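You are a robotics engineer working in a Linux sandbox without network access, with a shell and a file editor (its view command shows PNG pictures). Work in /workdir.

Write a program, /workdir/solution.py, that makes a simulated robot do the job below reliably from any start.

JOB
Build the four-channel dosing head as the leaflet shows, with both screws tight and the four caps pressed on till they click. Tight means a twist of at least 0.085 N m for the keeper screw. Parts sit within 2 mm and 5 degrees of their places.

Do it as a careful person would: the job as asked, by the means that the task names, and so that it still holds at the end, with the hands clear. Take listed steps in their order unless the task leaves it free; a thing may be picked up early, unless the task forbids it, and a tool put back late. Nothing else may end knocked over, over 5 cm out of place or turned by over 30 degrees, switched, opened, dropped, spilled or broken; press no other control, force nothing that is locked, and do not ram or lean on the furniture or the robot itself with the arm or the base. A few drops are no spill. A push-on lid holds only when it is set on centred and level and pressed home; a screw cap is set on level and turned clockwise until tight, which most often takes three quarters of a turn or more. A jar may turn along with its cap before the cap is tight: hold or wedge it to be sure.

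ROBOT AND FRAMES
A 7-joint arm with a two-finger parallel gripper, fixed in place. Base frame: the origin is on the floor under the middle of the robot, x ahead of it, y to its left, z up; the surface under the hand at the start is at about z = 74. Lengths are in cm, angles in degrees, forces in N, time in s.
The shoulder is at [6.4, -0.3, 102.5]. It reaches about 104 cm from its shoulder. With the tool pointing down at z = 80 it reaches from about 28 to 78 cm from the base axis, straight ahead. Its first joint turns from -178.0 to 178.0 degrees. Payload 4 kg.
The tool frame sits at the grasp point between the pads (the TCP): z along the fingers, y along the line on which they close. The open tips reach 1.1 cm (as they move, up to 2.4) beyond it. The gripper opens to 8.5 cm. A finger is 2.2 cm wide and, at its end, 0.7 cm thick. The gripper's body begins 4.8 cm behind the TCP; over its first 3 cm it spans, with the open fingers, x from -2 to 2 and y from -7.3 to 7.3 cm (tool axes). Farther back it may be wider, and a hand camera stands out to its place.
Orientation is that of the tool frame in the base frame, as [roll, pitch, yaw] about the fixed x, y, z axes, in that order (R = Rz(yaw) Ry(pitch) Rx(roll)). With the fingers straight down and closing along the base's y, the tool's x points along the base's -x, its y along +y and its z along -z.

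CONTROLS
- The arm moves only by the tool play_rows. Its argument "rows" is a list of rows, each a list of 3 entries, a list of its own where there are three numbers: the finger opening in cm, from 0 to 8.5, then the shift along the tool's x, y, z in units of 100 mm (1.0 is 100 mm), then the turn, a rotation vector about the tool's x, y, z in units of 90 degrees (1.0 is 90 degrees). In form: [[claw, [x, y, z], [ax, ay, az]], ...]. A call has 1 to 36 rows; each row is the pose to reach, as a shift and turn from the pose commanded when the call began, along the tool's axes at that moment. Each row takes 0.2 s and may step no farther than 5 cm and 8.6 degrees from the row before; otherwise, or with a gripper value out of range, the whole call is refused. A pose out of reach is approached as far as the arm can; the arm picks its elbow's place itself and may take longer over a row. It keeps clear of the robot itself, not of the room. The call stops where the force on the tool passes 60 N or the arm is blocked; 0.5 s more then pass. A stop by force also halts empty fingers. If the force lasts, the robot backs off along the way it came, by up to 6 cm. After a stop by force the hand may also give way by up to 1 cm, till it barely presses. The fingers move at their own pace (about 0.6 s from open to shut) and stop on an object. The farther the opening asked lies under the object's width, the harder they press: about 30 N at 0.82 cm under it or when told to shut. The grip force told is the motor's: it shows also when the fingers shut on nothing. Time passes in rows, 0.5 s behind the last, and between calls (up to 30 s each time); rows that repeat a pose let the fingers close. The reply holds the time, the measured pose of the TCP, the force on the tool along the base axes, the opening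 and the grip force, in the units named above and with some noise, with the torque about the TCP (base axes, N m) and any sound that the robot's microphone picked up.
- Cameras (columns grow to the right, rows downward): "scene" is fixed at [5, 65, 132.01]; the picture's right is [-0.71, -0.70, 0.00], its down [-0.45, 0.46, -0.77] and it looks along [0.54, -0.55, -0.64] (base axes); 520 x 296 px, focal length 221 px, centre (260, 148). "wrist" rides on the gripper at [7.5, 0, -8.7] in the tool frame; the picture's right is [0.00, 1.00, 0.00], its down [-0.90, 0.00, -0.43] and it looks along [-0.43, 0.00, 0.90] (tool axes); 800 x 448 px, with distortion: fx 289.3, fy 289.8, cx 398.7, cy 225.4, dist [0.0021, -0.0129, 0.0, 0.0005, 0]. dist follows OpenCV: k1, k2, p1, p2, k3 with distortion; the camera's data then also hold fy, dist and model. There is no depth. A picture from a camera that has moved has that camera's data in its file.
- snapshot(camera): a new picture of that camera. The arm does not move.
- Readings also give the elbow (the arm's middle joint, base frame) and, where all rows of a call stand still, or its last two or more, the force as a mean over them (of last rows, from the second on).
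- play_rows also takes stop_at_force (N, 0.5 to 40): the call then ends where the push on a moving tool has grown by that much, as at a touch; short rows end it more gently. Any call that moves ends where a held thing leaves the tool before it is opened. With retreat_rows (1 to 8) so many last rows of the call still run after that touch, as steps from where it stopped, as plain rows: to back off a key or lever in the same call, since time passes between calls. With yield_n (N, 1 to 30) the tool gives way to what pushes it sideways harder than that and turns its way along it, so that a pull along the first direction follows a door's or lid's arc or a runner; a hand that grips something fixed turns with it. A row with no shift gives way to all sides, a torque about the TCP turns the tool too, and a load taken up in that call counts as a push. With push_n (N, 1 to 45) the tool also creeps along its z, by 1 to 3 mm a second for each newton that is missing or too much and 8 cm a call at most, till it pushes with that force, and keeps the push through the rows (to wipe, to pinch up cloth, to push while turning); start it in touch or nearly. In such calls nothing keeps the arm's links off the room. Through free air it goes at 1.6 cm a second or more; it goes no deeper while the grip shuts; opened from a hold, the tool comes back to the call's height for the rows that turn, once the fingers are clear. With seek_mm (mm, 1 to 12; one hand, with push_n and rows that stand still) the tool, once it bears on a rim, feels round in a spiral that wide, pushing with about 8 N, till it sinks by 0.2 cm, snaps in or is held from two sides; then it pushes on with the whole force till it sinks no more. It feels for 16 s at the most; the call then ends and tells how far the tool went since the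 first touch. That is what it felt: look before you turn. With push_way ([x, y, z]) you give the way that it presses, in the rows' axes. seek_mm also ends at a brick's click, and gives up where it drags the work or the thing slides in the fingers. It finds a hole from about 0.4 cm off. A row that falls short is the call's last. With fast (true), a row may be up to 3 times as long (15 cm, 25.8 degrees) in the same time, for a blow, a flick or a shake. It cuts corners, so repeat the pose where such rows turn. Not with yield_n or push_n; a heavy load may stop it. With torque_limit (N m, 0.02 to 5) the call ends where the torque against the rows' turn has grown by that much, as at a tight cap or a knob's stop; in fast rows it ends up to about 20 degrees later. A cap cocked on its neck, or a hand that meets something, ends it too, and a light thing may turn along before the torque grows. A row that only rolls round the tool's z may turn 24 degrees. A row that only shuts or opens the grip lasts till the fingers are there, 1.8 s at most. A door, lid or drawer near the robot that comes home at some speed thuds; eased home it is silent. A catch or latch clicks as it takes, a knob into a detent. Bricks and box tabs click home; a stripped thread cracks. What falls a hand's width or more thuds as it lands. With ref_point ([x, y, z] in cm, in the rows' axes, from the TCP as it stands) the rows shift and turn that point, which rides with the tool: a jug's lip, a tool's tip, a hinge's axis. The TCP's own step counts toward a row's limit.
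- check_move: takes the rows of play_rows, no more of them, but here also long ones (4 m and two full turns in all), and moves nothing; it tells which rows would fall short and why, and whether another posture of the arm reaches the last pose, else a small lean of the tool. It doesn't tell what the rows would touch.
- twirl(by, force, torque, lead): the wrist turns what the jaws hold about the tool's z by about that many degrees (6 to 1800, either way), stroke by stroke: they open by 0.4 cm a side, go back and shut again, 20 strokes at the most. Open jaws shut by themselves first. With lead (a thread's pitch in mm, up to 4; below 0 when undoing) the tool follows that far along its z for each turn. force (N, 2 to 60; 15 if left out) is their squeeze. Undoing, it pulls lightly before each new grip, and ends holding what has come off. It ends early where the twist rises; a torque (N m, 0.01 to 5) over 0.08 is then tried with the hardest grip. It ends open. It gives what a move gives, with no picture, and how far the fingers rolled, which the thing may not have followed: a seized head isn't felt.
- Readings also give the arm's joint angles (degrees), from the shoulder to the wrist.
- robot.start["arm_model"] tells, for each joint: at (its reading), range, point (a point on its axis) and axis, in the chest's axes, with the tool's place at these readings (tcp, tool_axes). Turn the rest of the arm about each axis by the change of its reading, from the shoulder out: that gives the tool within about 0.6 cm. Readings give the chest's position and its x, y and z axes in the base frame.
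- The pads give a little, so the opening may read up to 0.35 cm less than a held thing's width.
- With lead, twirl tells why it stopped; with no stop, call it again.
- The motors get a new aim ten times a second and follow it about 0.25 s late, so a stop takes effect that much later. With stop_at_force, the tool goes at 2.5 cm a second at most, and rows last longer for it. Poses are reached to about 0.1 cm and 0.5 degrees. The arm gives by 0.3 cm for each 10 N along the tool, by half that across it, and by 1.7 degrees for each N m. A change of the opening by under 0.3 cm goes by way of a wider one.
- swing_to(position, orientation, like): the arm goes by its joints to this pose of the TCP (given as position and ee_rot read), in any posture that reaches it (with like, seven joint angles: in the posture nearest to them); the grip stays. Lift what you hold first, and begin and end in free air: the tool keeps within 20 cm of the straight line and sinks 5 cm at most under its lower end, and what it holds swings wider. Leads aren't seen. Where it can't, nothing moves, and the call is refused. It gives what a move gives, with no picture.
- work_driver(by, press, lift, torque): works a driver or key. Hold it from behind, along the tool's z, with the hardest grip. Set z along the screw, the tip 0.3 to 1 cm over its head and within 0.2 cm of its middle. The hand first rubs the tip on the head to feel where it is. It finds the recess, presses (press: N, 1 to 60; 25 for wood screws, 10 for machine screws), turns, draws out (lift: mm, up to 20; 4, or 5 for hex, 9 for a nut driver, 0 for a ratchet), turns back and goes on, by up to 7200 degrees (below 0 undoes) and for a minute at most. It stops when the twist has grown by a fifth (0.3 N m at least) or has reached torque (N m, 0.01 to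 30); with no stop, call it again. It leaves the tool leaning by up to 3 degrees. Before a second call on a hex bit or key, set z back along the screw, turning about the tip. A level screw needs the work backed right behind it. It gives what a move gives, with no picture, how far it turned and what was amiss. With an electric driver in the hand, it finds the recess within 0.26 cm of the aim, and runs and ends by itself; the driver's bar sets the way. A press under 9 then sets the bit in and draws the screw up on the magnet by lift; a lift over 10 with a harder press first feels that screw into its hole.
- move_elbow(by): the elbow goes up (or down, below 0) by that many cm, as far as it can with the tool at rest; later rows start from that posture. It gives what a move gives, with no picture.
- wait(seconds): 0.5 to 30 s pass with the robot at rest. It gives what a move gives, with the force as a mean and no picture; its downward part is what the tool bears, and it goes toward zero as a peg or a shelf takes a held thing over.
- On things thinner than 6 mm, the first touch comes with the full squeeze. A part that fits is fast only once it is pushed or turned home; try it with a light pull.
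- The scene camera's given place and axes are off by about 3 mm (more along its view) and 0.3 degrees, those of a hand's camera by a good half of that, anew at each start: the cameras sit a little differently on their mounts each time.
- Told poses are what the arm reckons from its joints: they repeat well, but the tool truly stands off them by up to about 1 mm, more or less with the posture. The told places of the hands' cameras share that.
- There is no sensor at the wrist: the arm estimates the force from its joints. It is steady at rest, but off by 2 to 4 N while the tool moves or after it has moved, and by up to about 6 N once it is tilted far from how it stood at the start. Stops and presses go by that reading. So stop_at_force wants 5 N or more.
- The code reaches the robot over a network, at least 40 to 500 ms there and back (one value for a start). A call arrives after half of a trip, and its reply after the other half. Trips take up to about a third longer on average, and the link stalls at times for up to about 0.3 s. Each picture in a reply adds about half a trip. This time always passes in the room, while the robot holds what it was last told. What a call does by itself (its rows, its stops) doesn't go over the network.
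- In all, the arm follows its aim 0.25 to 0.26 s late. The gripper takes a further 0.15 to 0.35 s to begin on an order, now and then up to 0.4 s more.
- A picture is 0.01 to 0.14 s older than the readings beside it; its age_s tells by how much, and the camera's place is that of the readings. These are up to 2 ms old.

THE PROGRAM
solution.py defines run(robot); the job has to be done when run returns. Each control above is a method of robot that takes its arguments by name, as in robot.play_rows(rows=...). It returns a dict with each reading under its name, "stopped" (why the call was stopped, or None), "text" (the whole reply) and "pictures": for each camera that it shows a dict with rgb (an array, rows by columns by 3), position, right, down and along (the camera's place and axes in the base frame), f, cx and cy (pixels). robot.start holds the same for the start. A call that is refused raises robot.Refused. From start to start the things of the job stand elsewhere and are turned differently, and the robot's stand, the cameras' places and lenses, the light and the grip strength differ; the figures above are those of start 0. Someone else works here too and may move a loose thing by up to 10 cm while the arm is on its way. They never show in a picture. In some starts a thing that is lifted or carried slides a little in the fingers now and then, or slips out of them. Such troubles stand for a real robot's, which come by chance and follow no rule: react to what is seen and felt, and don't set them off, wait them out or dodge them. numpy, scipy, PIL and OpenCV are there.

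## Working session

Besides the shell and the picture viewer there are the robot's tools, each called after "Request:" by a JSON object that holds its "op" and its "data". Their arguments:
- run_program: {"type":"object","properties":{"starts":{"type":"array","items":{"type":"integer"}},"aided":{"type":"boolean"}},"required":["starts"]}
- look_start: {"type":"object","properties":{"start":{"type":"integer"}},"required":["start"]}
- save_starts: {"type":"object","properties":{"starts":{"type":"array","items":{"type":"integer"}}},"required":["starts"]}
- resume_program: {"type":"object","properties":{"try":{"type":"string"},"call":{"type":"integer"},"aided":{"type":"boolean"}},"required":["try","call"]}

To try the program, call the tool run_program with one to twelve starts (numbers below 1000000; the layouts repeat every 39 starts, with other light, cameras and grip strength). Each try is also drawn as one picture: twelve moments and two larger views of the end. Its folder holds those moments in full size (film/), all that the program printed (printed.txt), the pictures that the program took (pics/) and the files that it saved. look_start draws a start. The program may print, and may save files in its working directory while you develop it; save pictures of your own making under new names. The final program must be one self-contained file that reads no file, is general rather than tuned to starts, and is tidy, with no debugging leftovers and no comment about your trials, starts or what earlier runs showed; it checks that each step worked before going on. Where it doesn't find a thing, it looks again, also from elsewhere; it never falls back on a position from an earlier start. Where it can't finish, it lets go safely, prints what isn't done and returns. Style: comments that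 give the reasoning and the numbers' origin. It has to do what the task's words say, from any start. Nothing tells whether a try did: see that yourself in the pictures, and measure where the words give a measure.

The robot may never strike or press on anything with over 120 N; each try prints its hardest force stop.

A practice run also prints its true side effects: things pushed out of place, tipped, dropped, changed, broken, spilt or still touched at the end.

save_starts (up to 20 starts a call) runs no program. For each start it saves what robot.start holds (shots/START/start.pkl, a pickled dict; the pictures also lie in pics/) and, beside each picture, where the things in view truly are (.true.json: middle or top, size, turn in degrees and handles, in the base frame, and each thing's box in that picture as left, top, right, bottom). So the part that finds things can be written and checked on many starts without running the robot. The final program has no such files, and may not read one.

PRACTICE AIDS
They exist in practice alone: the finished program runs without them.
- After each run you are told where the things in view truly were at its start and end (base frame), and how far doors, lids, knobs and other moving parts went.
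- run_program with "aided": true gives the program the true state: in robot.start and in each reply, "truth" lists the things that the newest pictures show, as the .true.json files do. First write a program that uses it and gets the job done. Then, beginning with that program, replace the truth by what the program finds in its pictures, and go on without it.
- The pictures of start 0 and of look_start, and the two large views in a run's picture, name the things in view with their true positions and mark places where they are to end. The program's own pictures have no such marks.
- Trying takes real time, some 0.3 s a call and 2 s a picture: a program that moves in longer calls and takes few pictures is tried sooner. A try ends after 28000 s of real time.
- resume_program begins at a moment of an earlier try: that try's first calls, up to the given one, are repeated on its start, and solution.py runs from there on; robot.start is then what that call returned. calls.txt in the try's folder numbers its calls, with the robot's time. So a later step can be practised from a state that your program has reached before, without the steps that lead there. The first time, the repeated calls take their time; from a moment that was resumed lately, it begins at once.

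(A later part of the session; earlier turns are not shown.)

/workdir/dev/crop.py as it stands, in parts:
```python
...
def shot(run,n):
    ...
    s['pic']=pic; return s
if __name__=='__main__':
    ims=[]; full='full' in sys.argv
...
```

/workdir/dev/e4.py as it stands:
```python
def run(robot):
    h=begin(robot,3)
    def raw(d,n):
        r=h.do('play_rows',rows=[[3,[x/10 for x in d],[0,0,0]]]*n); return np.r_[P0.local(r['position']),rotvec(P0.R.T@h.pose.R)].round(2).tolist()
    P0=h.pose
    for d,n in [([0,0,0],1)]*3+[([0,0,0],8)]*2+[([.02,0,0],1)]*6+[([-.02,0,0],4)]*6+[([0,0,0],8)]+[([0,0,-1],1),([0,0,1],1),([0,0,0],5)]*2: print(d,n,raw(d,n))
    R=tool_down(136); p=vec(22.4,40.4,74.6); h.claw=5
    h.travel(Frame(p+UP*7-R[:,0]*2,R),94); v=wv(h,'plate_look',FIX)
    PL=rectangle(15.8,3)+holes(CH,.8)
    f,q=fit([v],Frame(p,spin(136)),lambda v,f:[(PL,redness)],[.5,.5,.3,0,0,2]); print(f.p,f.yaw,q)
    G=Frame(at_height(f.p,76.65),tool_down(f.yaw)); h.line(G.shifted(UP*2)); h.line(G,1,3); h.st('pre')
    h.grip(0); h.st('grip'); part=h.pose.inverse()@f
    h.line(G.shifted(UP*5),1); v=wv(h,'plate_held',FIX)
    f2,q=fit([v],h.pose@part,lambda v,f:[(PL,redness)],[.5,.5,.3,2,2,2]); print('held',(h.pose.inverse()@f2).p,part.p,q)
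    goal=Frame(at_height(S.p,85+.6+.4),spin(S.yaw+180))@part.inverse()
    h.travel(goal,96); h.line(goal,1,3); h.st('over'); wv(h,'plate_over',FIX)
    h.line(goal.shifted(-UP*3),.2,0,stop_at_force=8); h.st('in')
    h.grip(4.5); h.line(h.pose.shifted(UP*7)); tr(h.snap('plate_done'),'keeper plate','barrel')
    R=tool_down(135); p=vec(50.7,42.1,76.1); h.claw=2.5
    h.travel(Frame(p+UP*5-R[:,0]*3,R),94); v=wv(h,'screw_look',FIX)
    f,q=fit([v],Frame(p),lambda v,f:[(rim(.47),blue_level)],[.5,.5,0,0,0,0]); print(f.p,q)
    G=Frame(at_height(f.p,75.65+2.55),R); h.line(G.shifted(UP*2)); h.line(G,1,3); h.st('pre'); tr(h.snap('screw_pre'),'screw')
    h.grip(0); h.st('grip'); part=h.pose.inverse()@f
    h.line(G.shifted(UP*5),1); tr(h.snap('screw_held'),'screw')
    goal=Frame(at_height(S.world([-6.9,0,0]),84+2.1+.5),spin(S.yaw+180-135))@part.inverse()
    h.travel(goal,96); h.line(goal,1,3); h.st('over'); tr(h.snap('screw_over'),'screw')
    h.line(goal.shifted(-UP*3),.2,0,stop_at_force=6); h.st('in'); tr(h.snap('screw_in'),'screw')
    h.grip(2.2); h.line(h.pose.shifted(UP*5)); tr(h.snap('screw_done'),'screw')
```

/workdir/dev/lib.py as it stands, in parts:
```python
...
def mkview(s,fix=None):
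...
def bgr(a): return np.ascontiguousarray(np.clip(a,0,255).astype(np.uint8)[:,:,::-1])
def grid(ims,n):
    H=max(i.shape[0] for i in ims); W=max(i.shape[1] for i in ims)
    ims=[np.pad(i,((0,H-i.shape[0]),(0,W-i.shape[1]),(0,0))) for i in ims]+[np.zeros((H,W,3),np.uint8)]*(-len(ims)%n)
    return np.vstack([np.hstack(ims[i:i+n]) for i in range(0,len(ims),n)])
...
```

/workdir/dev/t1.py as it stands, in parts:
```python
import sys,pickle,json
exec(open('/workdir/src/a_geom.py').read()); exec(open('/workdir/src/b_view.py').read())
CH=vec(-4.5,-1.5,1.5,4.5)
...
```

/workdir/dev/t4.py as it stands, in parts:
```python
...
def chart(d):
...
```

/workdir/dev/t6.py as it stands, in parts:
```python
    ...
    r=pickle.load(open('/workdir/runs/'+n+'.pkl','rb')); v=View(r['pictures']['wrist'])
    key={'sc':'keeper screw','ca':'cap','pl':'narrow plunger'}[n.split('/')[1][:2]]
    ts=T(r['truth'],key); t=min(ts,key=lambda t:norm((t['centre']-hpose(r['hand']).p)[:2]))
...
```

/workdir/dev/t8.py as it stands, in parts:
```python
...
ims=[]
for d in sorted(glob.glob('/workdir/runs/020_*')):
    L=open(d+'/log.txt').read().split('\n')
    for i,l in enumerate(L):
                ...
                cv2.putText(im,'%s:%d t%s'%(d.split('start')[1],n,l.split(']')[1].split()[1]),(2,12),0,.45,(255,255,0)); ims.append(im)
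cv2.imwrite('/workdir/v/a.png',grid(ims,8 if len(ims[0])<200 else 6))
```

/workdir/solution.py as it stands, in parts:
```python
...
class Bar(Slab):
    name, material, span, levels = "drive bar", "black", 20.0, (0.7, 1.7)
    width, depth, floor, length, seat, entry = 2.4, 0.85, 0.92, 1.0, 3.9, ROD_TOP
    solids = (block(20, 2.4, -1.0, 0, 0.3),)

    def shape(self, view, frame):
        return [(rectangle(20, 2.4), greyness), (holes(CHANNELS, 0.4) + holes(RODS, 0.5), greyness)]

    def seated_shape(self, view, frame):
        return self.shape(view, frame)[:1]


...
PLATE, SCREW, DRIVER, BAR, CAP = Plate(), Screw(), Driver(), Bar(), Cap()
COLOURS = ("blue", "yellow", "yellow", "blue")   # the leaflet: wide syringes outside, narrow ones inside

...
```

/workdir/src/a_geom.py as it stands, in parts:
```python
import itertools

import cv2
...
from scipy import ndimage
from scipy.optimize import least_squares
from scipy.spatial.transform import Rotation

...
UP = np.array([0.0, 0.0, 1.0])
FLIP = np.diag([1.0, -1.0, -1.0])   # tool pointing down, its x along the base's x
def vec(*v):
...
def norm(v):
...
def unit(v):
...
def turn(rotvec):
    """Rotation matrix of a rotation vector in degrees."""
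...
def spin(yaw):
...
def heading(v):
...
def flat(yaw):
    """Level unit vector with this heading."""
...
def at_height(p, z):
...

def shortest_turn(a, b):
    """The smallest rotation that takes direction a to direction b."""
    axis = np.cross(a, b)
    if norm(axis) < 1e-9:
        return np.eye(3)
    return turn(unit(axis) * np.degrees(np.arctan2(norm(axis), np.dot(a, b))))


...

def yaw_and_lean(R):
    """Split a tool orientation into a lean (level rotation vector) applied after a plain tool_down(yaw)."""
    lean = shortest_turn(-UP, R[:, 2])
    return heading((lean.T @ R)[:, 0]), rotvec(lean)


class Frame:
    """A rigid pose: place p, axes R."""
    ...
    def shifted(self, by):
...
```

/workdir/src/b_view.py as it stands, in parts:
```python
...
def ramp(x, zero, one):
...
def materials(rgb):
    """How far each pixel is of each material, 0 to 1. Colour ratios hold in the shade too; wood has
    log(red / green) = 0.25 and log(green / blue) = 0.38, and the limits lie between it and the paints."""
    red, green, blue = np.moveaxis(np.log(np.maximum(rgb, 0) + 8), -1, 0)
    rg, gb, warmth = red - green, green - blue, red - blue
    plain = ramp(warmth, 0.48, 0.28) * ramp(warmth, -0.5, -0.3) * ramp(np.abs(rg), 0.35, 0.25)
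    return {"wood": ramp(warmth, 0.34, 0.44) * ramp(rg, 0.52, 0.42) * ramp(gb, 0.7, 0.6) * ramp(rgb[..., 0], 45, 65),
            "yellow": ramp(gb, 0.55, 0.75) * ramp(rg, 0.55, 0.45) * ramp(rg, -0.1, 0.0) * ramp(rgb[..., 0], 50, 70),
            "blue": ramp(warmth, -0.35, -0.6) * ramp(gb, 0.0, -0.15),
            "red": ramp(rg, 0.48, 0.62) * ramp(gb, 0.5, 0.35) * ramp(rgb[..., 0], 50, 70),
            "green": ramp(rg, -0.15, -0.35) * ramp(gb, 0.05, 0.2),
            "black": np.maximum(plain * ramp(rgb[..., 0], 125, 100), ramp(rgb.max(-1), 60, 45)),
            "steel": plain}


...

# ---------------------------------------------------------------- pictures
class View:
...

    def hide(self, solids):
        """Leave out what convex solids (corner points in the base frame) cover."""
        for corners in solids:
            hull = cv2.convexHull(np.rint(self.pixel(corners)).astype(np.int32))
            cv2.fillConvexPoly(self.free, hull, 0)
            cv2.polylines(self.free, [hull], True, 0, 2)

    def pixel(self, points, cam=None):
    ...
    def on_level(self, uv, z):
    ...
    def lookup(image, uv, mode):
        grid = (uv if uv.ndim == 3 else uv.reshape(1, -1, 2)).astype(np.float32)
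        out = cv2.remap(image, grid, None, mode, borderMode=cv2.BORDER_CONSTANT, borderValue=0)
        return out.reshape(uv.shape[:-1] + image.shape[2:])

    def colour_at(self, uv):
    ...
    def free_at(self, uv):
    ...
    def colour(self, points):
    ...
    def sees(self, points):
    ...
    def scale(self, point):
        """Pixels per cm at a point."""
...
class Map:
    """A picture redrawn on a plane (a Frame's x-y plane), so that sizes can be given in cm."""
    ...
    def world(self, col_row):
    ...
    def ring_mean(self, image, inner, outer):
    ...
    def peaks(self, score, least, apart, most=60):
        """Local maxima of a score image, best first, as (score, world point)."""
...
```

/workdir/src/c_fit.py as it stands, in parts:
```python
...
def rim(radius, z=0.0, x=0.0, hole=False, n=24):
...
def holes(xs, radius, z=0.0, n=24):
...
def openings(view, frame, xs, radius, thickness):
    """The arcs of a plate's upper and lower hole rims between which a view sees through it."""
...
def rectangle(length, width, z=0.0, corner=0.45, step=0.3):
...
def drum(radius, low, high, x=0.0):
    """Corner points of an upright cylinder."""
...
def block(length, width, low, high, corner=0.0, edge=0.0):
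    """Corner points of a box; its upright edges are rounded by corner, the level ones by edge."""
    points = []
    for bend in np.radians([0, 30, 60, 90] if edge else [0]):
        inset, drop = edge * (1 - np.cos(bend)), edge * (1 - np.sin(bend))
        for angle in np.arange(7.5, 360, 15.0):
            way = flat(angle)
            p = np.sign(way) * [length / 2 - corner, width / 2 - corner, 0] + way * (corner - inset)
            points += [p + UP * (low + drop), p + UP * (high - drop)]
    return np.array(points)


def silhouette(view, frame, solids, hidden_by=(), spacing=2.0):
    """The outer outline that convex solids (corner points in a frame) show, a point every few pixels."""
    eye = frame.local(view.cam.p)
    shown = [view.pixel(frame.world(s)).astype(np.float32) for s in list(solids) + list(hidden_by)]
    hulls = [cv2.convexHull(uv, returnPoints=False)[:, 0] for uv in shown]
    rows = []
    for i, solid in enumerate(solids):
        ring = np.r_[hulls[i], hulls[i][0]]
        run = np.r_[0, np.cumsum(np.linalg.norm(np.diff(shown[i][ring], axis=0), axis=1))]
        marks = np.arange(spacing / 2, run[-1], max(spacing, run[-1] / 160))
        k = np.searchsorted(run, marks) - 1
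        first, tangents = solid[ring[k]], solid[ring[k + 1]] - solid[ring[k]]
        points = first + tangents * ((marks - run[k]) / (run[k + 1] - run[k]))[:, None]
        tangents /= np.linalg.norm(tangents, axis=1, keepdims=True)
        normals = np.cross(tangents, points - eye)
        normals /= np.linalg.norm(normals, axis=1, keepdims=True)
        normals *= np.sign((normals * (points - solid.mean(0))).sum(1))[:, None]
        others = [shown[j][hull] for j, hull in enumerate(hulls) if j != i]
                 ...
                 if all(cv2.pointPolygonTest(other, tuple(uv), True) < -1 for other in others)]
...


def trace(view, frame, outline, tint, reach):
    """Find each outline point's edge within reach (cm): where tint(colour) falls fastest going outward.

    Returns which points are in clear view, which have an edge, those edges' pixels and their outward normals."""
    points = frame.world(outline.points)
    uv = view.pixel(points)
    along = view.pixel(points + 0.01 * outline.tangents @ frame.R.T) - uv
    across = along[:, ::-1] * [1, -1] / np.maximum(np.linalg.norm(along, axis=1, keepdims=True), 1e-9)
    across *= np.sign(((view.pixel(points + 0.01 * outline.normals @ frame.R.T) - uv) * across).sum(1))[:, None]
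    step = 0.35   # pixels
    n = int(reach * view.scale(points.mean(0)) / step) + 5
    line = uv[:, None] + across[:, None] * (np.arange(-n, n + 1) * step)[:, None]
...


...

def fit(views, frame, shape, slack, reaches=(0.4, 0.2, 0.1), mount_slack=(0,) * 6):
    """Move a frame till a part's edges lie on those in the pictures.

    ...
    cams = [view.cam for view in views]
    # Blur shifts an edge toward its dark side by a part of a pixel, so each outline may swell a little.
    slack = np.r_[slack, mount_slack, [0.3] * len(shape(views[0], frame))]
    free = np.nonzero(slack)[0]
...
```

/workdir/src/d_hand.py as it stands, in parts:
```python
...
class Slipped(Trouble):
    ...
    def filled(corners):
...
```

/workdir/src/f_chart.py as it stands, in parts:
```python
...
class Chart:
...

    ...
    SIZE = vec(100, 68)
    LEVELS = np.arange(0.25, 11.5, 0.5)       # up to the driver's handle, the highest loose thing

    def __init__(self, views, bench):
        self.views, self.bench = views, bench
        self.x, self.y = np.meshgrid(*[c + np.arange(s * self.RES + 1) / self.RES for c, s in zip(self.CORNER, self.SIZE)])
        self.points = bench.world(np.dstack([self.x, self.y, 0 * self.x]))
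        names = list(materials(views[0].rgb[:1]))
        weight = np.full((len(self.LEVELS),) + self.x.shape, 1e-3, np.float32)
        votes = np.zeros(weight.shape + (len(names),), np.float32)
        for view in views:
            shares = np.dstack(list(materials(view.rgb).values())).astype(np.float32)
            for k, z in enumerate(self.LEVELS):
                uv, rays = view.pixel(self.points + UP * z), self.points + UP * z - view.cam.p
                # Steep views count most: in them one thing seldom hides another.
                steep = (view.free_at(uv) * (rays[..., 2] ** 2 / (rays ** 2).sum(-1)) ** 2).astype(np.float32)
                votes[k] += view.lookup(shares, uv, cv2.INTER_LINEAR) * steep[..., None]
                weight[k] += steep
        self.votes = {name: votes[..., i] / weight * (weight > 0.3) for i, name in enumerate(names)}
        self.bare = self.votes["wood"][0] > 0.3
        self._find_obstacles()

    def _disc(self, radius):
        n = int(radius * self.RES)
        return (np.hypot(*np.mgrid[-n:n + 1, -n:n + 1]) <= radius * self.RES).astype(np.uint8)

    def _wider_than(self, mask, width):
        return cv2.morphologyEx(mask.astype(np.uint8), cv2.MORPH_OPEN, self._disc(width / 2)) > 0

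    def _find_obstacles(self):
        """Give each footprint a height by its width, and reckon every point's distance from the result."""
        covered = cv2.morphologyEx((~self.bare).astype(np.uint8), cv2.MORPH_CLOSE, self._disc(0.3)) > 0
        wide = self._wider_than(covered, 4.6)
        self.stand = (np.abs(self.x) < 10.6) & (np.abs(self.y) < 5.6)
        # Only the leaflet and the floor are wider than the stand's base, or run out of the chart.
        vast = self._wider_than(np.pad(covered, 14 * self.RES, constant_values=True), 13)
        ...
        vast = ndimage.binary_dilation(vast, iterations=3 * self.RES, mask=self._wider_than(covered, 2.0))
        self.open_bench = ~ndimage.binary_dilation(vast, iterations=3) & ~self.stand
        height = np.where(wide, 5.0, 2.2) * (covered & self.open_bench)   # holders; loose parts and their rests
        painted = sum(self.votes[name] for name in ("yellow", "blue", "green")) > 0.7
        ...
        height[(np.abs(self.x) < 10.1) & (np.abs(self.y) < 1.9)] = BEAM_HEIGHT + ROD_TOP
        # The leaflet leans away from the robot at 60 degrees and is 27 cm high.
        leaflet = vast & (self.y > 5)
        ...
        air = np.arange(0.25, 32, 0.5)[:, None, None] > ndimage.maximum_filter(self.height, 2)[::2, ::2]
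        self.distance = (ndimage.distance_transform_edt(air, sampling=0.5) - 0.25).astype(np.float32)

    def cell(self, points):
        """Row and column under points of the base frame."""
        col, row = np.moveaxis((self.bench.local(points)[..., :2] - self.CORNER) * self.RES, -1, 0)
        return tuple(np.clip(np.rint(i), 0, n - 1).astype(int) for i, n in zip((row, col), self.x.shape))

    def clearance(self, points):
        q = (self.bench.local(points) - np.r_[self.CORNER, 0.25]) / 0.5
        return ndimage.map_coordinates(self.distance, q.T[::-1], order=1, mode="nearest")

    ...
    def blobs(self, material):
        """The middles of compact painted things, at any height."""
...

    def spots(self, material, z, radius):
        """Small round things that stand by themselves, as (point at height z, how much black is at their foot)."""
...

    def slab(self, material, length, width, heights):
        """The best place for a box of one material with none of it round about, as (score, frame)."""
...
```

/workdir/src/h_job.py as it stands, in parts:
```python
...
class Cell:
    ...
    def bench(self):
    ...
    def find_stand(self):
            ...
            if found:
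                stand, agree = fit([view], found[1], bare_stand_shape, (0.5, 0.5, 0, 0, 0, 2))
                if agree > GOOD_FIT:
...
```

View /workdir/v/a.png

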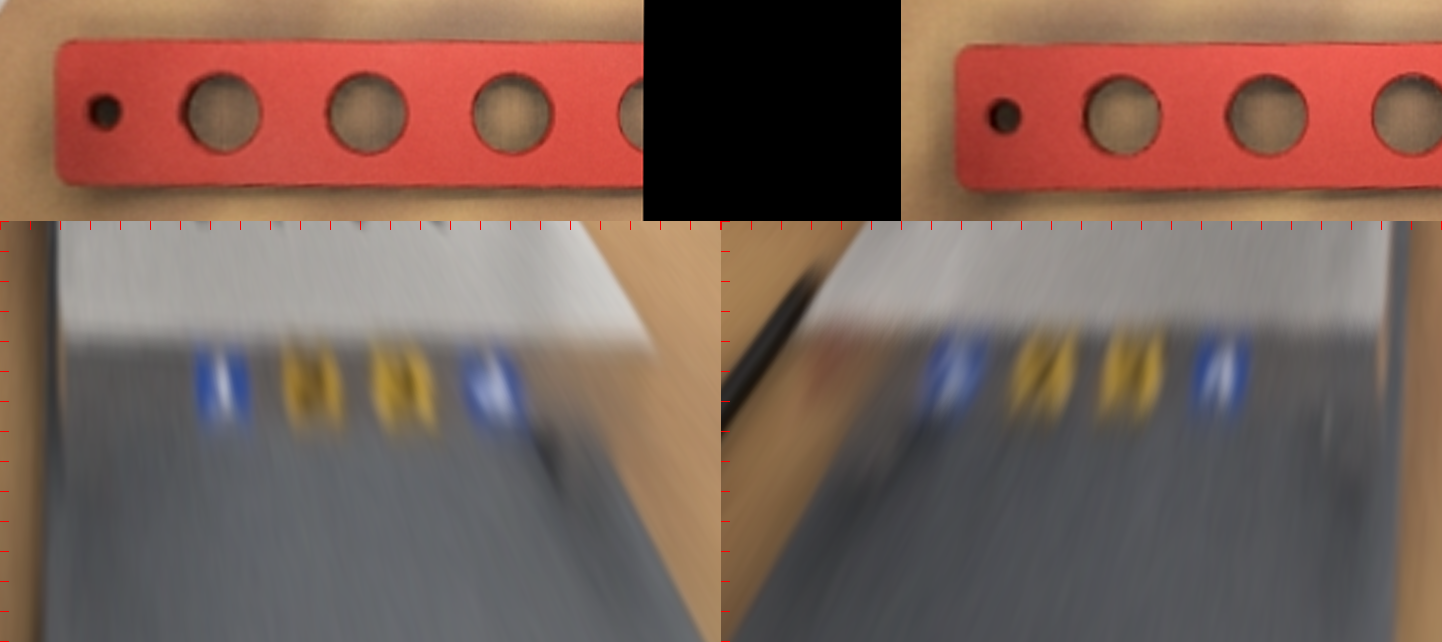

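```bash
cd /workdir; cp -r src dev/src_v1; python - <<'E'
import re
def sub(f,a,b,n=1):
    s=open(f).read(); assert a in s,(f,a); open(f,'w').write(s.replace(a,b,n))
f='src/a_geom.py'
sub(f,'import itertools\n','import functools\nimport itertools\n')
sub(f,'from scipy.optimize import least_squares\n','')
sub(f,'def shortest_turn(a, b):','''def angle(a, b):
    return float(np.degrees(np.arctan2(norm(np.cross(a, b)), np.dot(a, b))))


def shortest_turn(a, b):''')
sub(f,'turn(unit(axis) * np.degrees(np.arctan2(norm(axis), np.dot(a, b))))','turn(unit(axis) * angle(a, b))')
sub(f,'def yaw_and_lean(R):','''def lying(yaw, rise=0.0):
    """A part on its side: its top toward yaw and raised by rise, its x level."""
    return spin(yaw + 90) @ turn([90 - rise, 0.0, 0.0])


def grid(*ranges):
    return np.array(list(itertools.product(*ranges)), float)


def yaw_and_lean(R):''')
f='src/b_view.py'
sub(f,'''# ---------------------------------------------------------------- pictures''','''def unlike(c):
    """Any colour against that at the outer end of each line; hue counts more than shade, which shadows change."""
    logs = np.log(np.maximum(c, 0) + 30)
    change = logs - logs[..., -1:, :]
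    shade = change.mean(-1)
    return 50 * np.tanh(np.hypot(np.linalg.norm(change - shade[..., None], axis=-1) / 0.25, shade / 0.6))


# ---------------------------------------------------------------- pictures''')
sub(f,'''        grid = (uv if uv.ndim == 3 else uv.reshape(1, -1, 2)).astype(np.float32)
        out = cv2.remap(image, grid, None''','''        places = uv.reshape(len(uv) if uv.ndim > 2 else 1, -1, 2).astype(np.float32)
        out = cv2.remap(image, places, None''')
sub(f,'''    def hide(self, solids):
        """Leave out what convex solids (corner points in the base frame) cover."""
        for corners in solids:
            hull = cv2.convexHull(np.rint(self.pixel(corners)).astype(np.int32))
            cv2.fillConvexPoly(self.free, hull, 0)
            cv2.polylines(self.free, [hull], True, 0, 2)
''','''    def outside(self, solids):
        """The mask of what convex solids (corner points in the base frame) do not cover."""
        mask = np.ones_like(self.free)
        for corners in solids:
            hull = cv2.convexHull(np.rint(self.pixel(corners)).astype(np.int32))
            cv2.fillConvexPoly(mask, hull, 0)
            cv2.polylines(mask, [hull], True, 0, 2)
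        return mask

    def hide(self, solids):
        self.free &= self.outside(solids)

    def changes(self, old, level, gone):
        """How far each pixel differs from an earlier picture taken from the same place, but for the solids gone."""
        rows, cols = np.indices(self.free.shape)
        uv = old.pixel(self.on_level(np.dstack([cols, rows]), level))
        now, then = (np.log(np.maximum(cv2.GaussianBlur(rgb, (0, 0), 0.7), 0) + 30) for rgb in (self.rgb, old.colour_at(uv)))
        # The pictures may lie a pixel apart, and the exposure may differ.
        then += np.median((now - then)[::8, ::8], axis=(0, 1))
        near = np.ones((3, 3), np.uint8)
        beyond = np.maximum(now - cv2.dilate(then, near), cv2.erode(then, near) - now).max(-1)
        return ramp(beyond, 0.05, 0.13) * self.lookup(old.free & old.outside(gone), uv, cv2.INTER_NEAREST)
''')
sub(f,'ramp(gb, 0.55, 0.75)','ramp(gb, 0.55, 1.0)')
sub(f,'ramp(warmth, -0.35, -0.6)','ramp(warmth, -0.4, -0.9)')
f='src/c_fit.py'
sub(f,'''        for angle in np.arange(7.5, 360, 15.0):
            way = flat(angle)''','''        for way in map(flat, np.arange(7.5, 360, 15.0)):''')
sub(f,'''def silhouette(view''','''def filled(corners, step):
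    """Points all through a convex solid, about step apart."""
    pairs = np.array(list(itertools.combinations(corners, 2)))
    points = np.concatenate([corners] + [pairs[:, 0] * f + pairs[:, 1] * (1 - f) for f in np.linspace(0, 1, 24)])
    return points[np.unique(np.floor(points / step), axis=0, return_index=True)[1]]


def distance_from(solid, points):
    """Signed distance of points from an upright drum (a solid as long as it is wide) or block."""
    middle, half = (solid.max(0) + solid.min(0)) / 2, np.ptp(solid, axis=0) / 2
    out = np.abs(points - middle) - half
    if abs(half[0] - half[1]) < 0.01:
        out = np.c_[np.hypot(*(points - middle)[:, :2].T) - half[0], out[:, 2]]
    return np.linalg.norm(np.maximum(out, 0), axis=1) + np.minimum(out.max(1), 0)


def silhouette(view''')
sub(f,'''def trace(view''','''def crossings(view, frame, outline):
    """An outline's pixels, and the outward way across the edge at each."""
    points = frame.world(outline.points)
    uv = view.pixel(points)
    along = view.pixel(points + 0.01 * outline.tangents @ frame.R.T) - uv
    across = along[:, ::-1] * [1, -1] / np.maximum(np.linalg.norm(along, axis=1, keepdims=True), 1e-9)
    return uv, across * np.sign(((view.pixel(points + 0.01 * outline.normals @ frame.R.T) - uv) * across).sum(1))[:, None]


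def search(views, frames, shifts, shape):
    """Try each frame at each shift; return the pose whose outline shows most contrast."""
    best = (-np.inf, None)
    for frame in frames:
        score = np.zeros(len(shifts))
        for view in views:
            moves = (view.pixel(frame.p + shifts) - view.pixel(frame.p))[:, None, None]
            for outline, tint in shape(view, frame):
                if len(outline.rows):
                    uv, across = (a[::2, None] for a in crossings(view, frame, outline))
                    pairs = uv + across * [[-2.0], [2.0]] + moves   # two pixels within and without
                    fall = -np.diff(tint(view.colour_at(pairs)))[..., 0]
                    score += ((np.clip(fall / 35, -0.5, 1) - 0.3) * view.free_at(pairs).all(-1)).sum(1)
        best = max(best, (score.max(), frame.shifted(shifts[score.argmax()])), key=lambda found: found[0])
    return best[1]


def trace(view''')
sub(f,'''    points = frame.world(outline.points)
    uv = view.pixel(points)
    along = view.pixel(points + 0.01 * outline.tangents @ frame.R.T) - uv
    across = along[:, ::-1] * [1, -1] / np.maximum(np.linalg.norm(along, axis=1, keepdims=True), 1e-9)
    across *= np.sign(((view.pixel(points + 0.01 * outline.normals @ frame.R.T) - uv) * across).sum(1))[:, None]
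    step = 0.35   # pixels
    n = int(reach * view.scale(points.mean(0)) / step) + 5''','''    uv, across = crossings(view, frame, outline)
    step = 0.35   # pixels
    n = int(reach * view.scale(frame.world(outline.points.mean(0))) / step) + 5''')
sub(f,'mount_slack=(0,) * 6):','mount_slack=(0,) * 6, swell=0.3):')
sub(f,'[0.3] * len(shape','[swell] * len(shape')
sub(f,'so each outline may swell a little.','so each outline may swell (pixels).')
E
cat > src/e_stand.py <<'E'


# ---------------------------------------------------------------- the stand
# Sizes are in cm, measured on the parts. The stand's frame lies in the middle of its beam's top face, x along it.
BEAM_HEIGHT = 9.2                      # over the bench
CHANNELS = (-4.5, -1.5, 1.5, 4.5)
SCREW_HOLES = (-6.9, 6.9)
RODS = (-8.8, 8.8)
ROD_TOP = 6.4
NOMINAL_BENCH = 74.0                   # from the brief; the touch on the beam replaces it
BASE = block(21, 11, -BEAM_HEIGHT, 1.6 - BEAM_HEIGHT)
GANTRY = ([block(20, 3.6, -3, 0)] + [block(2.6, 3.6, -BEAM_HEIGHT, 0) + [x, 0, 0] for x in (-8.7, 8.7)]
          + [drum(0.4, 0, ROD_TOP, x) for x in RODS])


def spot_stand(view):
    """Find the stand in one picture by its row of four dark holes in a bright beam. Returns (score, frame) or None."""
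    level = NOMINAL_BENCH + BEAM_HEIGHT
    top = Map(view, Frame(view.on_level(view.centre - [0, 55], level)), 45, 45, 7)
    inner, outer = top.ring_mean(top.grey, 0, 0.5), top.ring_mean(top.grey, 0.9, 1.35)
    spread = np.sqrt(np.maximum(top.ring_mean(top.grey ** 2, 0.9, 1.35) - outer ** 2, 0))
    darkness = (outer - inner - spread) / (outer + 10) * (top.ring_mean(top.seen, 0, 1.4) > 0.99)
    spots = [p for _, p in top.peaks(darkness, 0.12, 1.0)]
    found = []
    for a, b in itertools.combinations(spots, 2):
        if abs(norm(a - b) - 9) < 0.35 and all(min(norm(p - a - (b - a) * f) for p in spots) < 0.3 for f in (1 / 3, 2 / 3)):
            frame = Frame((a + b) / 2, spin(heading(b - a)))
            margins = view.colour(frame.world([[x, y, 0] for x in range(-8, 9) for y in (-1.25, 1.25)]))
            found.append((np.percentile(margins.min(1), 20), frame))
    return max((f for f in found if f[0] > 60), key=lambda f: f[0], default=None)


def beam_shape(view, frame):
    return [(rectangle(20, 3.6), bright)]


def bare_beam_shape(view, frame):
    return beam_shape(view, frame) + [(holes(CHANNELS, 0.7), bright)]
E
python - <<'E'
f='/workdir/src/f_chart.py'; s=open(f).read()
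a=s.index('    LEVELS ='); b=s.index('    def _disc')
s=s[:a]+'''    LEVELS = np.arange(0.25, 11.5, 0.5)       # up to the driver's handle, the highest loose thing

    def __init__(self, views, bench, on_stand):
        """on_stand: the solids of the stand's upper part and of what is mounted on it, in the base frame."""
        self.views, self.bench = views, bench
        self.x, self.y = np.meshgrid(*[c + np.arange(s * self.RES + 1) / self.RES for c, s in zip(self.CORNER, self.SIZE)])
        self.points = bench.world(np.dstack([self.x, self.y, 0 * self.x]))
        self.past_stand = [view.free & view.outside(on_stand) for view in views]
        shares = [materials(view.rgb) for view in views]
        votes = self.vote([np.dstack(list(share.values())) for share in shares], self.LEVELS)
        self.votes = {name: votes[..., i] for i, name in enumerate(shares[0])}
        self.bare = self.votes["wood"][0] > 0.3
        self.gone = np.zeros_like(self.bare)
        self._find_obstacles()

    def vote(self, images, levels):
        """The mean of what each view's image shows at each cell of each level."""
        weight = np.full((len(levels),) + self.x.shape + (1,), 1e-3, np.float32)
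        total = np.zeros(weight.shape[:-1] + images[0].shape[2:], np.float32)
        for view, image, past_stand in zip(self.views, images, self.past_stand):
            for k, z in enumerate(levels):
                uv, rays = view.pixel(self.points + UP * z), self.points + UP * z - view.cam.p
                seen = view.lookup(past_stand if z < BEAM_HEIGHT else view.free, uv, cv2.INTER_NEAREST)
                # Steep views count most: in them one thing seldom hides another.
                steep = (seen * (rays[..., 2] ** 2 / (rays ** 2).sum(-1)) ** 2).astype(np.float32)[..., None]
                total[k] += view.lookup(image.astype(np.float32), uv, cv2.INTER_LINEAR) * steep
                weight[k] += steep
        return total / weight * (weight > 0.3)

'''+s[b:]
a=s.index('        height = np.where(wide'); b=s.index('        # The leaflet leans')
s=s[:a]+'''        height = np.where(wide, 5.0, 2.2 * (covered & ~self.gone))   # holders; loose parts and their rests
        painted = sum(self.votes[name] for name in ("yellow", "blue", "green")) > 0.6
        tops = (painted * (self.LEVELS[:, None, None] + 1.0)).max(0) * ~self.gone
        height = np.maximum(height, tops) * self.open_bench
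'''+s[b:]
s=s.replace('''        self.distance = (ndimage.distance_transform_edt(air, sampling=0.5) - 0.25).astype(np.float32)
''','''        self.distance = (ndimage.distance_transform_edt(air, sampling=0.5) - 0.25).astype(np.float32)
        self.elbow_room = ndimage.distance_transform_edt((self.height == 0) & self.open_bench) / self.RES

    def forget(self, points):
        """Take a part's footprint off the chart."""
        mask = np.zeros_like(self.gone)
        mask[self.cell(points)] = True
        self.gone |= ndimage.binary_dilation(mask, self._disc(0.8))
        self._find_obstacles()
''')
s=s.replace('''        self.stand = (np.abs(self.x) < 10.6) & (np.abs(self.y) < 5.6)
''','''        stand = (np.abs(self.x) < 11) & (np.abs(self.y) < 6)   # it is known better than the chart can show it
''').replace('& ~self.stand','& ~stand')
s=s.replace('''    def spots(self''','''    def lumps(self, images):
        """The solid lumps that the images agree on, up to the top of the stand, as (cells' places, their votes)."""
        levels = np.arange(0.25, BEAM_HEIGHT + ROD_TOP + 1, 0.5)
        votes = ndimage.gaussian_filter(self.vote([image[..., None] for image in images], levels)[..., 0], (0.4, 0.7, 0.7))
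        labels, _ = ndimage.label(votes > 0.45)
        found = []
        for number, box in enumerate(ndimage.find_objects(labels), 1):
            part = votes[box] * (labels[box] == number)
            k, row, col = np.nonzero(part > 0.8 * part.max())
            places = self.points[row + box[1].start, col + box[2].start] + UP * levels[k + box[0].start, None]
            found.append((places, part[k, row, col]))
        return found

    def spots(self''')
open(f,'w').write(s)
E
cat > src/g_parts.py <<'E'


# ---------------------------------------------------------------- the parts
class Kind:
    """A kind of part. Its frame lies on top of its head, the piece that is gripped; z is up as it goes in.

    width    across the grip                      depth   how far down the fingertips go
    floor    how far down they may go at most     length  down to its lowest point
    rest     its height over the bench at first   seat    its height over the beam when it is home
    stroke   how far it goes in"""
    round, long = True, False
    body = ()                          # head and body are lists of convex solids
    along = 2                          # its long axis
    offsets = (0.0,)                   # places along its x where it may be gripped
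    pitches = (0, 7, 14, 20, 26, 32)   # how far the hand may lean about the fingers' closing line
    slack = (0.6, 0.6, 0.1, 0, 0, 0)   # how far a sighting may be off, as fit takes it
    shortfall = 0.55                   # it may be let go this far above its seat, which allows for a slide in the fingers
    top, touch_gap, press = 0.0, 0.0, 6   # its top's height, and the opening and force that it is pressed home with

    @property
    def solids(self):
        return list(self.head) + list(self.body)

    @functools.cached_property
    def points(self):
        return np.concatenate([filled(solid[::1 + len(solid) // 24], 0.4) for solid in self.solids])

    @property
    def middle(self):
        """The middle of its head."""
        return UP * self.head[0][:, 2].min() / 2

    @property
    def blob(self):
        """The middle of what shows of it in the chart."""
        return self.middle

    def shape(self, view, frame):
        """What it is measured by where it stands."""
        return [(silhouette(view, frame, self.head, self.body), self.tint)]

    def whole_shape(self, view, frame):
        """What it is measured by when it lies anyhow, on anything."""
        return self.shape(view, frame) + [(silhouette(view, frame, self.body, self.head), unlike)] * bool(self.body)

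    def attitudes(self, way):
        """The ways it may lie; way is the heading of its lump in the chart."""
        return [np.eye(3)] + [lying(yaw, rise) for yaw in range(0, 360, 8) for rise in (-40, -25, -10, 4, 18, 32, 46)]

    def upside_down(self, views, frame):
        return False

    def standing(self, chart, points):
        return [Frame(at_height(p, chart.bench.p[2] + self.rest)) for p in points]


class Barrel(Kind):
    long, shortfall = True, 1.5
    width, depth, floor, length, rest, seat, stroke = 1.44, 1.2, 1.4, 7.7, 8.1, 1.7, 6.0
    head = (drum(0.72, -1.4, 0), drum(0.9, -1.7, -1.4))   # neck and flange
    body = (drum(0.62, -6.2, -1.7), drum(0.17, -7.7, -6.2))   # the clear tube and the needle
    tip = vec(0, 0, -6.2)

    def __init__(self, colour):
        self.material, self.name = colour, colour + " barrel"
        self.tint = {"blue": blueness, "yellow": yellowness}[colour]

    def tip_shape(self, view, frame):
        return [(silhouette(view, frame, self.body[:1], self.head + self.body[1:], 1.0), unlike)]

    def sightings(self, chart):
        # A barrel's neck is centred 7 cm over the bench, a plunger's collar 6 cm.
        return self.standing(chart, [p for p in chart.blobs(self.material) if p[2] - chart.bench.p[2] > 6.5])


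class Plunger(Kind):
    long, shortfall = True, 1.5
    width, depth, floor, length, rest, seat, stroke, top = 1.48, 1.1, 1.2, 6.4, 6.8, 2.9, 5.2, 1.95
    head = (drum(0.75, -1.2, 0),)
    tip = vec(0, 0, -6.4)

    def __init__(self, colour):
        self.material, self.name = colour, colour + " plunger"
        self.tint, piston = {"blue": (blueness, 0.39), "yellow": (yellowness, 0.26)}[colour]
        self.body = (drum(piston, -6.4, -5.8), drum(piston - 0.05, -5.8, -1.2), drum(0.31, 0, self.top))

    def tip_shape(self, view, frame):
        return [(silhouette(view, frame, self.body[:1], self.head + self.body[1:], 1.0), bright)]

    def sightings(self, chart):
        return self.standing(chart, [p for p in chart.blobs(self.material) if 4.5 < p[2] - chart.bench.p[2] <= 6.5])


class Screw(Kind):
    name, material = "screw", "steel"
    width, depth, floor, length, rest, seat, stroke = 1.0, 0.75, 1.0, 2.1, 2.1, 2.0, 1.0
    head, body = (drum(0.5, -0.6, 0),), (drum(0.3, -2.1, -0.6),)
    blob = vec(0, 0, -0.7)

    def shape(self, view, frame):
        return [(rim(0.48, n=32), unwooden)]   # only the head's top: its sides mirror what is around

    def whole_shape(self, view, frame):
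        return [(silhouette(view, frame, self.solids, spacing=1.0), unlike)]

    def attitudes(self, way):
        return [np.eye(3), FLIP] + [lying(yaw, 10) for yaw in range(0, 360, 12)]

    def sightings(self, chart):
        return self.standing(chart, [p for p, black in chart.spots("steel", 1.8, 0.5) if black < 0.45])


class Cap(Kind):
    name, material, press = "cap", "black", 12
    width, depth, floor, length, rest, seat, stroke = 1.6, 1.05, 1.3, 1.5, 1.5, 5.4, 1.0
    head = (drum(0.8, -1.5, 0),)
    tint = staticmethod(dull)

    def attitudes(self, way):
        return [np.eye(3)] + [lying(yaw) for yaw in range(0, 180, 10)]

    def upside_down(self, views, frame):
        """Then its bore shows, at about 0.6 of the rim's brightness."""
        shade = [[view.colour(frame.world(rim(r).points)).mean() for r in (0.15, 0.6)] for view in views]
        return np.mean([bore / (face + 1) for bore, face in shade]) < 0.8

    def sightings(self, chart):
        return self.standing(chart, [p for p, black in chart.spots("black", 1.0, 0.8) if black > 0.5])


class Slab(Kind):
    """A long part, gripped across its middle; it may lie aslant on something."""
    round, along = False, 0
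    offsets = (0.0, -1.5, 1.5, -3.0, 3.0)

    def attitudes(self, way):
        return [spin(way + yaw) @ turn([0, pitch, 0]) @ turn([roll, 0, 0])
                for yaw in (-6, -3, 0, 3, 6) for pitch in range(-48, 49, 6) for roll in (-22, 0, 22)]

    def sightings(self, chart):
        score, frame = chart.slab(self.material, self.span, self.width, self.levels)
        if score < 0.3:
            return []
        views = [v for v in chart.views if v.sees(frame.p) and unit(v.cam.p - frame.p)[2] > 0.75]
        frame = frame.shifted(-self.middle)
        return [fit(views, frame, self.shape, np.multiply(self.slack, 2), (1.0, 0.6, 0.3))[0]] if views else []


class Plate(Slab):
    name, material, span, levels = "keeper plate", "red", 15.8, (0.3, 0.8, 1.3, 1.8)
    width, depth, floor, length, seat, stroke = 3.0, 0.58, 0.6, 0.6, 0.9, 1.4
    head = (block(15.8, 3.0, -0.6, 0, 0.4),)
    slack = (0.6, 0.6, 0.4, 5, 3, 3)
    touch_gap = 1.8   # the fingertips pass the barrels' necks

    def shape(self, view, frame):
        return [(silhouette(view, frame, self.head), redness), (openings(view, frame, CHANNELS, 0.8, 0.6), redness)]


class Bar(Slab):
    name, material, span, levels = "drive bar", "black", 20.0, (0.7, 1.7)
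    width, depth, floor, length, seat, stroke = 2.4, 0.85, 0.92, 1.0, 3.9, 3.5
    head = (block(20, 2.4, -1.0, 0, 0.3),)
    slack = (0.6, 0.6, 0.4, 0.5, 3, 3)   # its narrow top tells little of its roll
    touch_gap = 1.0   # the fingertips pass the plungers' stems

    def shape(self, view, frame):
        return [(rectangle(20, 2.4), greyness), (holes(CHANNELS, 0.4) + holes(RODS, 0.5), greyness)]

    def whole_shape(self, view, frame):
        return [(silhouette(view, frame, self.head), unlike)] + self.shape(view, frame)[1:]


class Driver(Slab):
    name, material, span, levels = "hex driver", "green", 6.0, (10.0,)
    long, along, shortfall = True, 2, 1.0
    width, depth, floor, length, stroke = 1.8, 2.2, 3.0, 10.78, 3.1
    head = (block(6, 1.8, -2.2, 0, 0.3, 0.3), drum(0.55, -3.2, -2.2))   # handle and hub
    body = (drum(0.23, -10.78, -3.2),)
    tip = vec(0, 0, -10.78)
    tint = staticmethod(greenness)
    offsets, pitches = (0.0,), (0,)
    slack = (0.6, 0.6, 0.1, 0, 0, 3)

    def tip_shape(self, view, frame):
        return [(silhouette(view, frame, self.body, self.head, 1.0), unlike)]

    def attitudes(self, way):
        return [spin(way)] + Kind.attitudes(self, way)[1:]


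BARRELS = {colour: Barrel(colour) for colour in ("blue", "yellow")}
PLUNGERS = {colour: Plunger(colour) for colour in ("blue", "yellow")}
PLATE, SCREW, DRIVER, BAR, CAP = Plate(), Screw(), Driver(), Bar(), Cap()
COLOURS = ("blue", "yellow", "yellow", "blue")   # the leaflet: wide syringes outside, narrow ones inside
E
sed -i 's/bare_stand_shape/bare_beam_shape/g' src/h_job.py
cd dev; sed -i 's/^def grid(/def tile(/' lib.py; sed -i 's/grid(ims/tile(ims/' crop.py t8.py
cat > t9.py <<'E'
from crop import *
import re
KIND={'wide syringe':BARRELS['blue'],'narrow syringe':BARRELS['yellow'],'wide plunger':PLUNGERS['blue'],'narrow plunger':PLUNGERS['yellow'],'cap':CAP,'keeper screw':SCREW,'driver':DRIVER,'keeper plate':PLATE,'drive bar':BAR}
def kind_of(n): return next((k for w,k in KIND.items() if w in n),None)
def state(d):
    l=[l for l in open(d+'/log.txt') if 'STATE' in l][0].split('STATE')[1]
    p,y,fp,fr=eval(re.sub(r'\] ','], ',l).replace(' [',', [').replace(',,',',').strip(' ,\n'))
    return Frame(p,spin(y)),Frame(fp,turn(fr))
def draw(v,frame,shape,c,r=60,z=4):
    u,w=np.rint(v.pixel(c)).astype(int)
    im=np.pad(bgr(v.rgb),((r,r),(r,r),(0,0)))[w:w+2*r,u:u+2*r]; im=cv2.resize(im,None,fx=z,fy=z,interpolation=cv2.INTER_CUBIC)
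    for o,t in shape(v,frame):
        if len(o.rows):
            for p in v.pixel(frame.world(o.points)): cv2.circle(im,tuple(np.rint((p-[u-r,w-r]+.5)*z-.5).astype(int).tolist()),1,(0,0,255),-1)
    return im
MID={'barrel':-3.85,'plunger':-2.2,'screw':-1.05,'cap':-.75,'plate':-.3,'bar':-.5,'driver':-5.39}
if __name__=='__main__':
  ims=[]; rng=np.random.default_rng(0)
  for d in sorted(glob.glob('/workdir/runs/020_*')):
    st,fix=state(d); L=open(d+'/log.txt').read().split('\n')
    for i,l in enumerate(L):
        if 'LIES' in l and 'looked' in L[i+1] and any(k in l for k in sys.argv[1:]):
            c=np.array(eval(re.search(r'\[.*?\]',l).group(0))); k=kind_of(l); tilt=float(l.split(']')[1].split()[1])
            vs=[mkview(shot(os.path.basename(d),int(re.search(r' p(\d+)',L[i+j]).group(1))),fix) for j in (1,2)]
            if c[2]<82:
                for v in vs: v.hide([st.world(s) for s in GANTRY])
            t=time.time(); mid=UP*MID[k.name.split()[-1]]; c0=c+rng.uniform(-.4,.4,3)
            f=search(vs,[Frame(c0-R@mid,R) for R in k.attitudes(0)],grid(*[np.arange(-.6,.61,.3)]*3),k.whole_shape); t=time.time()-t
            g,q=fit(vs,f,k.whole_shape,(.3,.3,.3,6,6,10*(not k.round)),(.5,.25,.12))
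            print(d[-7:],k.name,'%.1fs'%t,'q %.2f'%q,'err',g.world(mid)-c,'tilt',tilt,round(angle(f.R[:,2],UP)),round(angle(g.R[:,2],UP)),k.upside_down(vs[:1],g))
            r=24 if not k.long else 72
            ims.append(draw(vs[0],g,k.whole_shape,c,r,8 if r==24 else 3))
  cv2.imwrite('/workdir/v/a.png',tile(ims,4))
E
python t9.py cap screw
```

```text
_start0 screw 0.1s q 0.47 err [0.08 0.02 0.25] tilt 80.0 80 80 False
_start0 screw 0.1s q 0.67 err [-0.01  0.07 -0.28] tilt 80.0 80 82 False
start12 cap 0.0s q 0.74 err [ 0.19 -0.04  0.3 ] tilt 89.0 90 85 False
start12 screw 0.1s q 0.66 err [ 0.34 -0.45 -0.89] tilt 80.0 80 82 False
start12 screw 0.1s q 0.70 err [ 0.16 -0.02  0.31] tilt 80.0 80 77 False
start25 cap 0.0s q 0.94 err [-0.    0.03  0.19] tilt 89.0 90 90 False
start25 cap 0.0s q 0.98 err [-0.02  0.07  0.21] tilt 90.0 90 94 False
start25 screw 0.1s q 0.90 err [0.03 0.07 0.13] tilt 81.0 80 80 False
_start6 cap 0.0s q 0.97 err [0.05 0.03 0.09] tilt 89.0 90 89 False
_start6 cap 0.0s q 0.38 err [0.03 0.25 0.88] tilt 180.0 90 89 False
_start6 screw 0.1s q 0.57 err [ 0.04  0.03 -0.14] tilt 80.0 80 85 False
```

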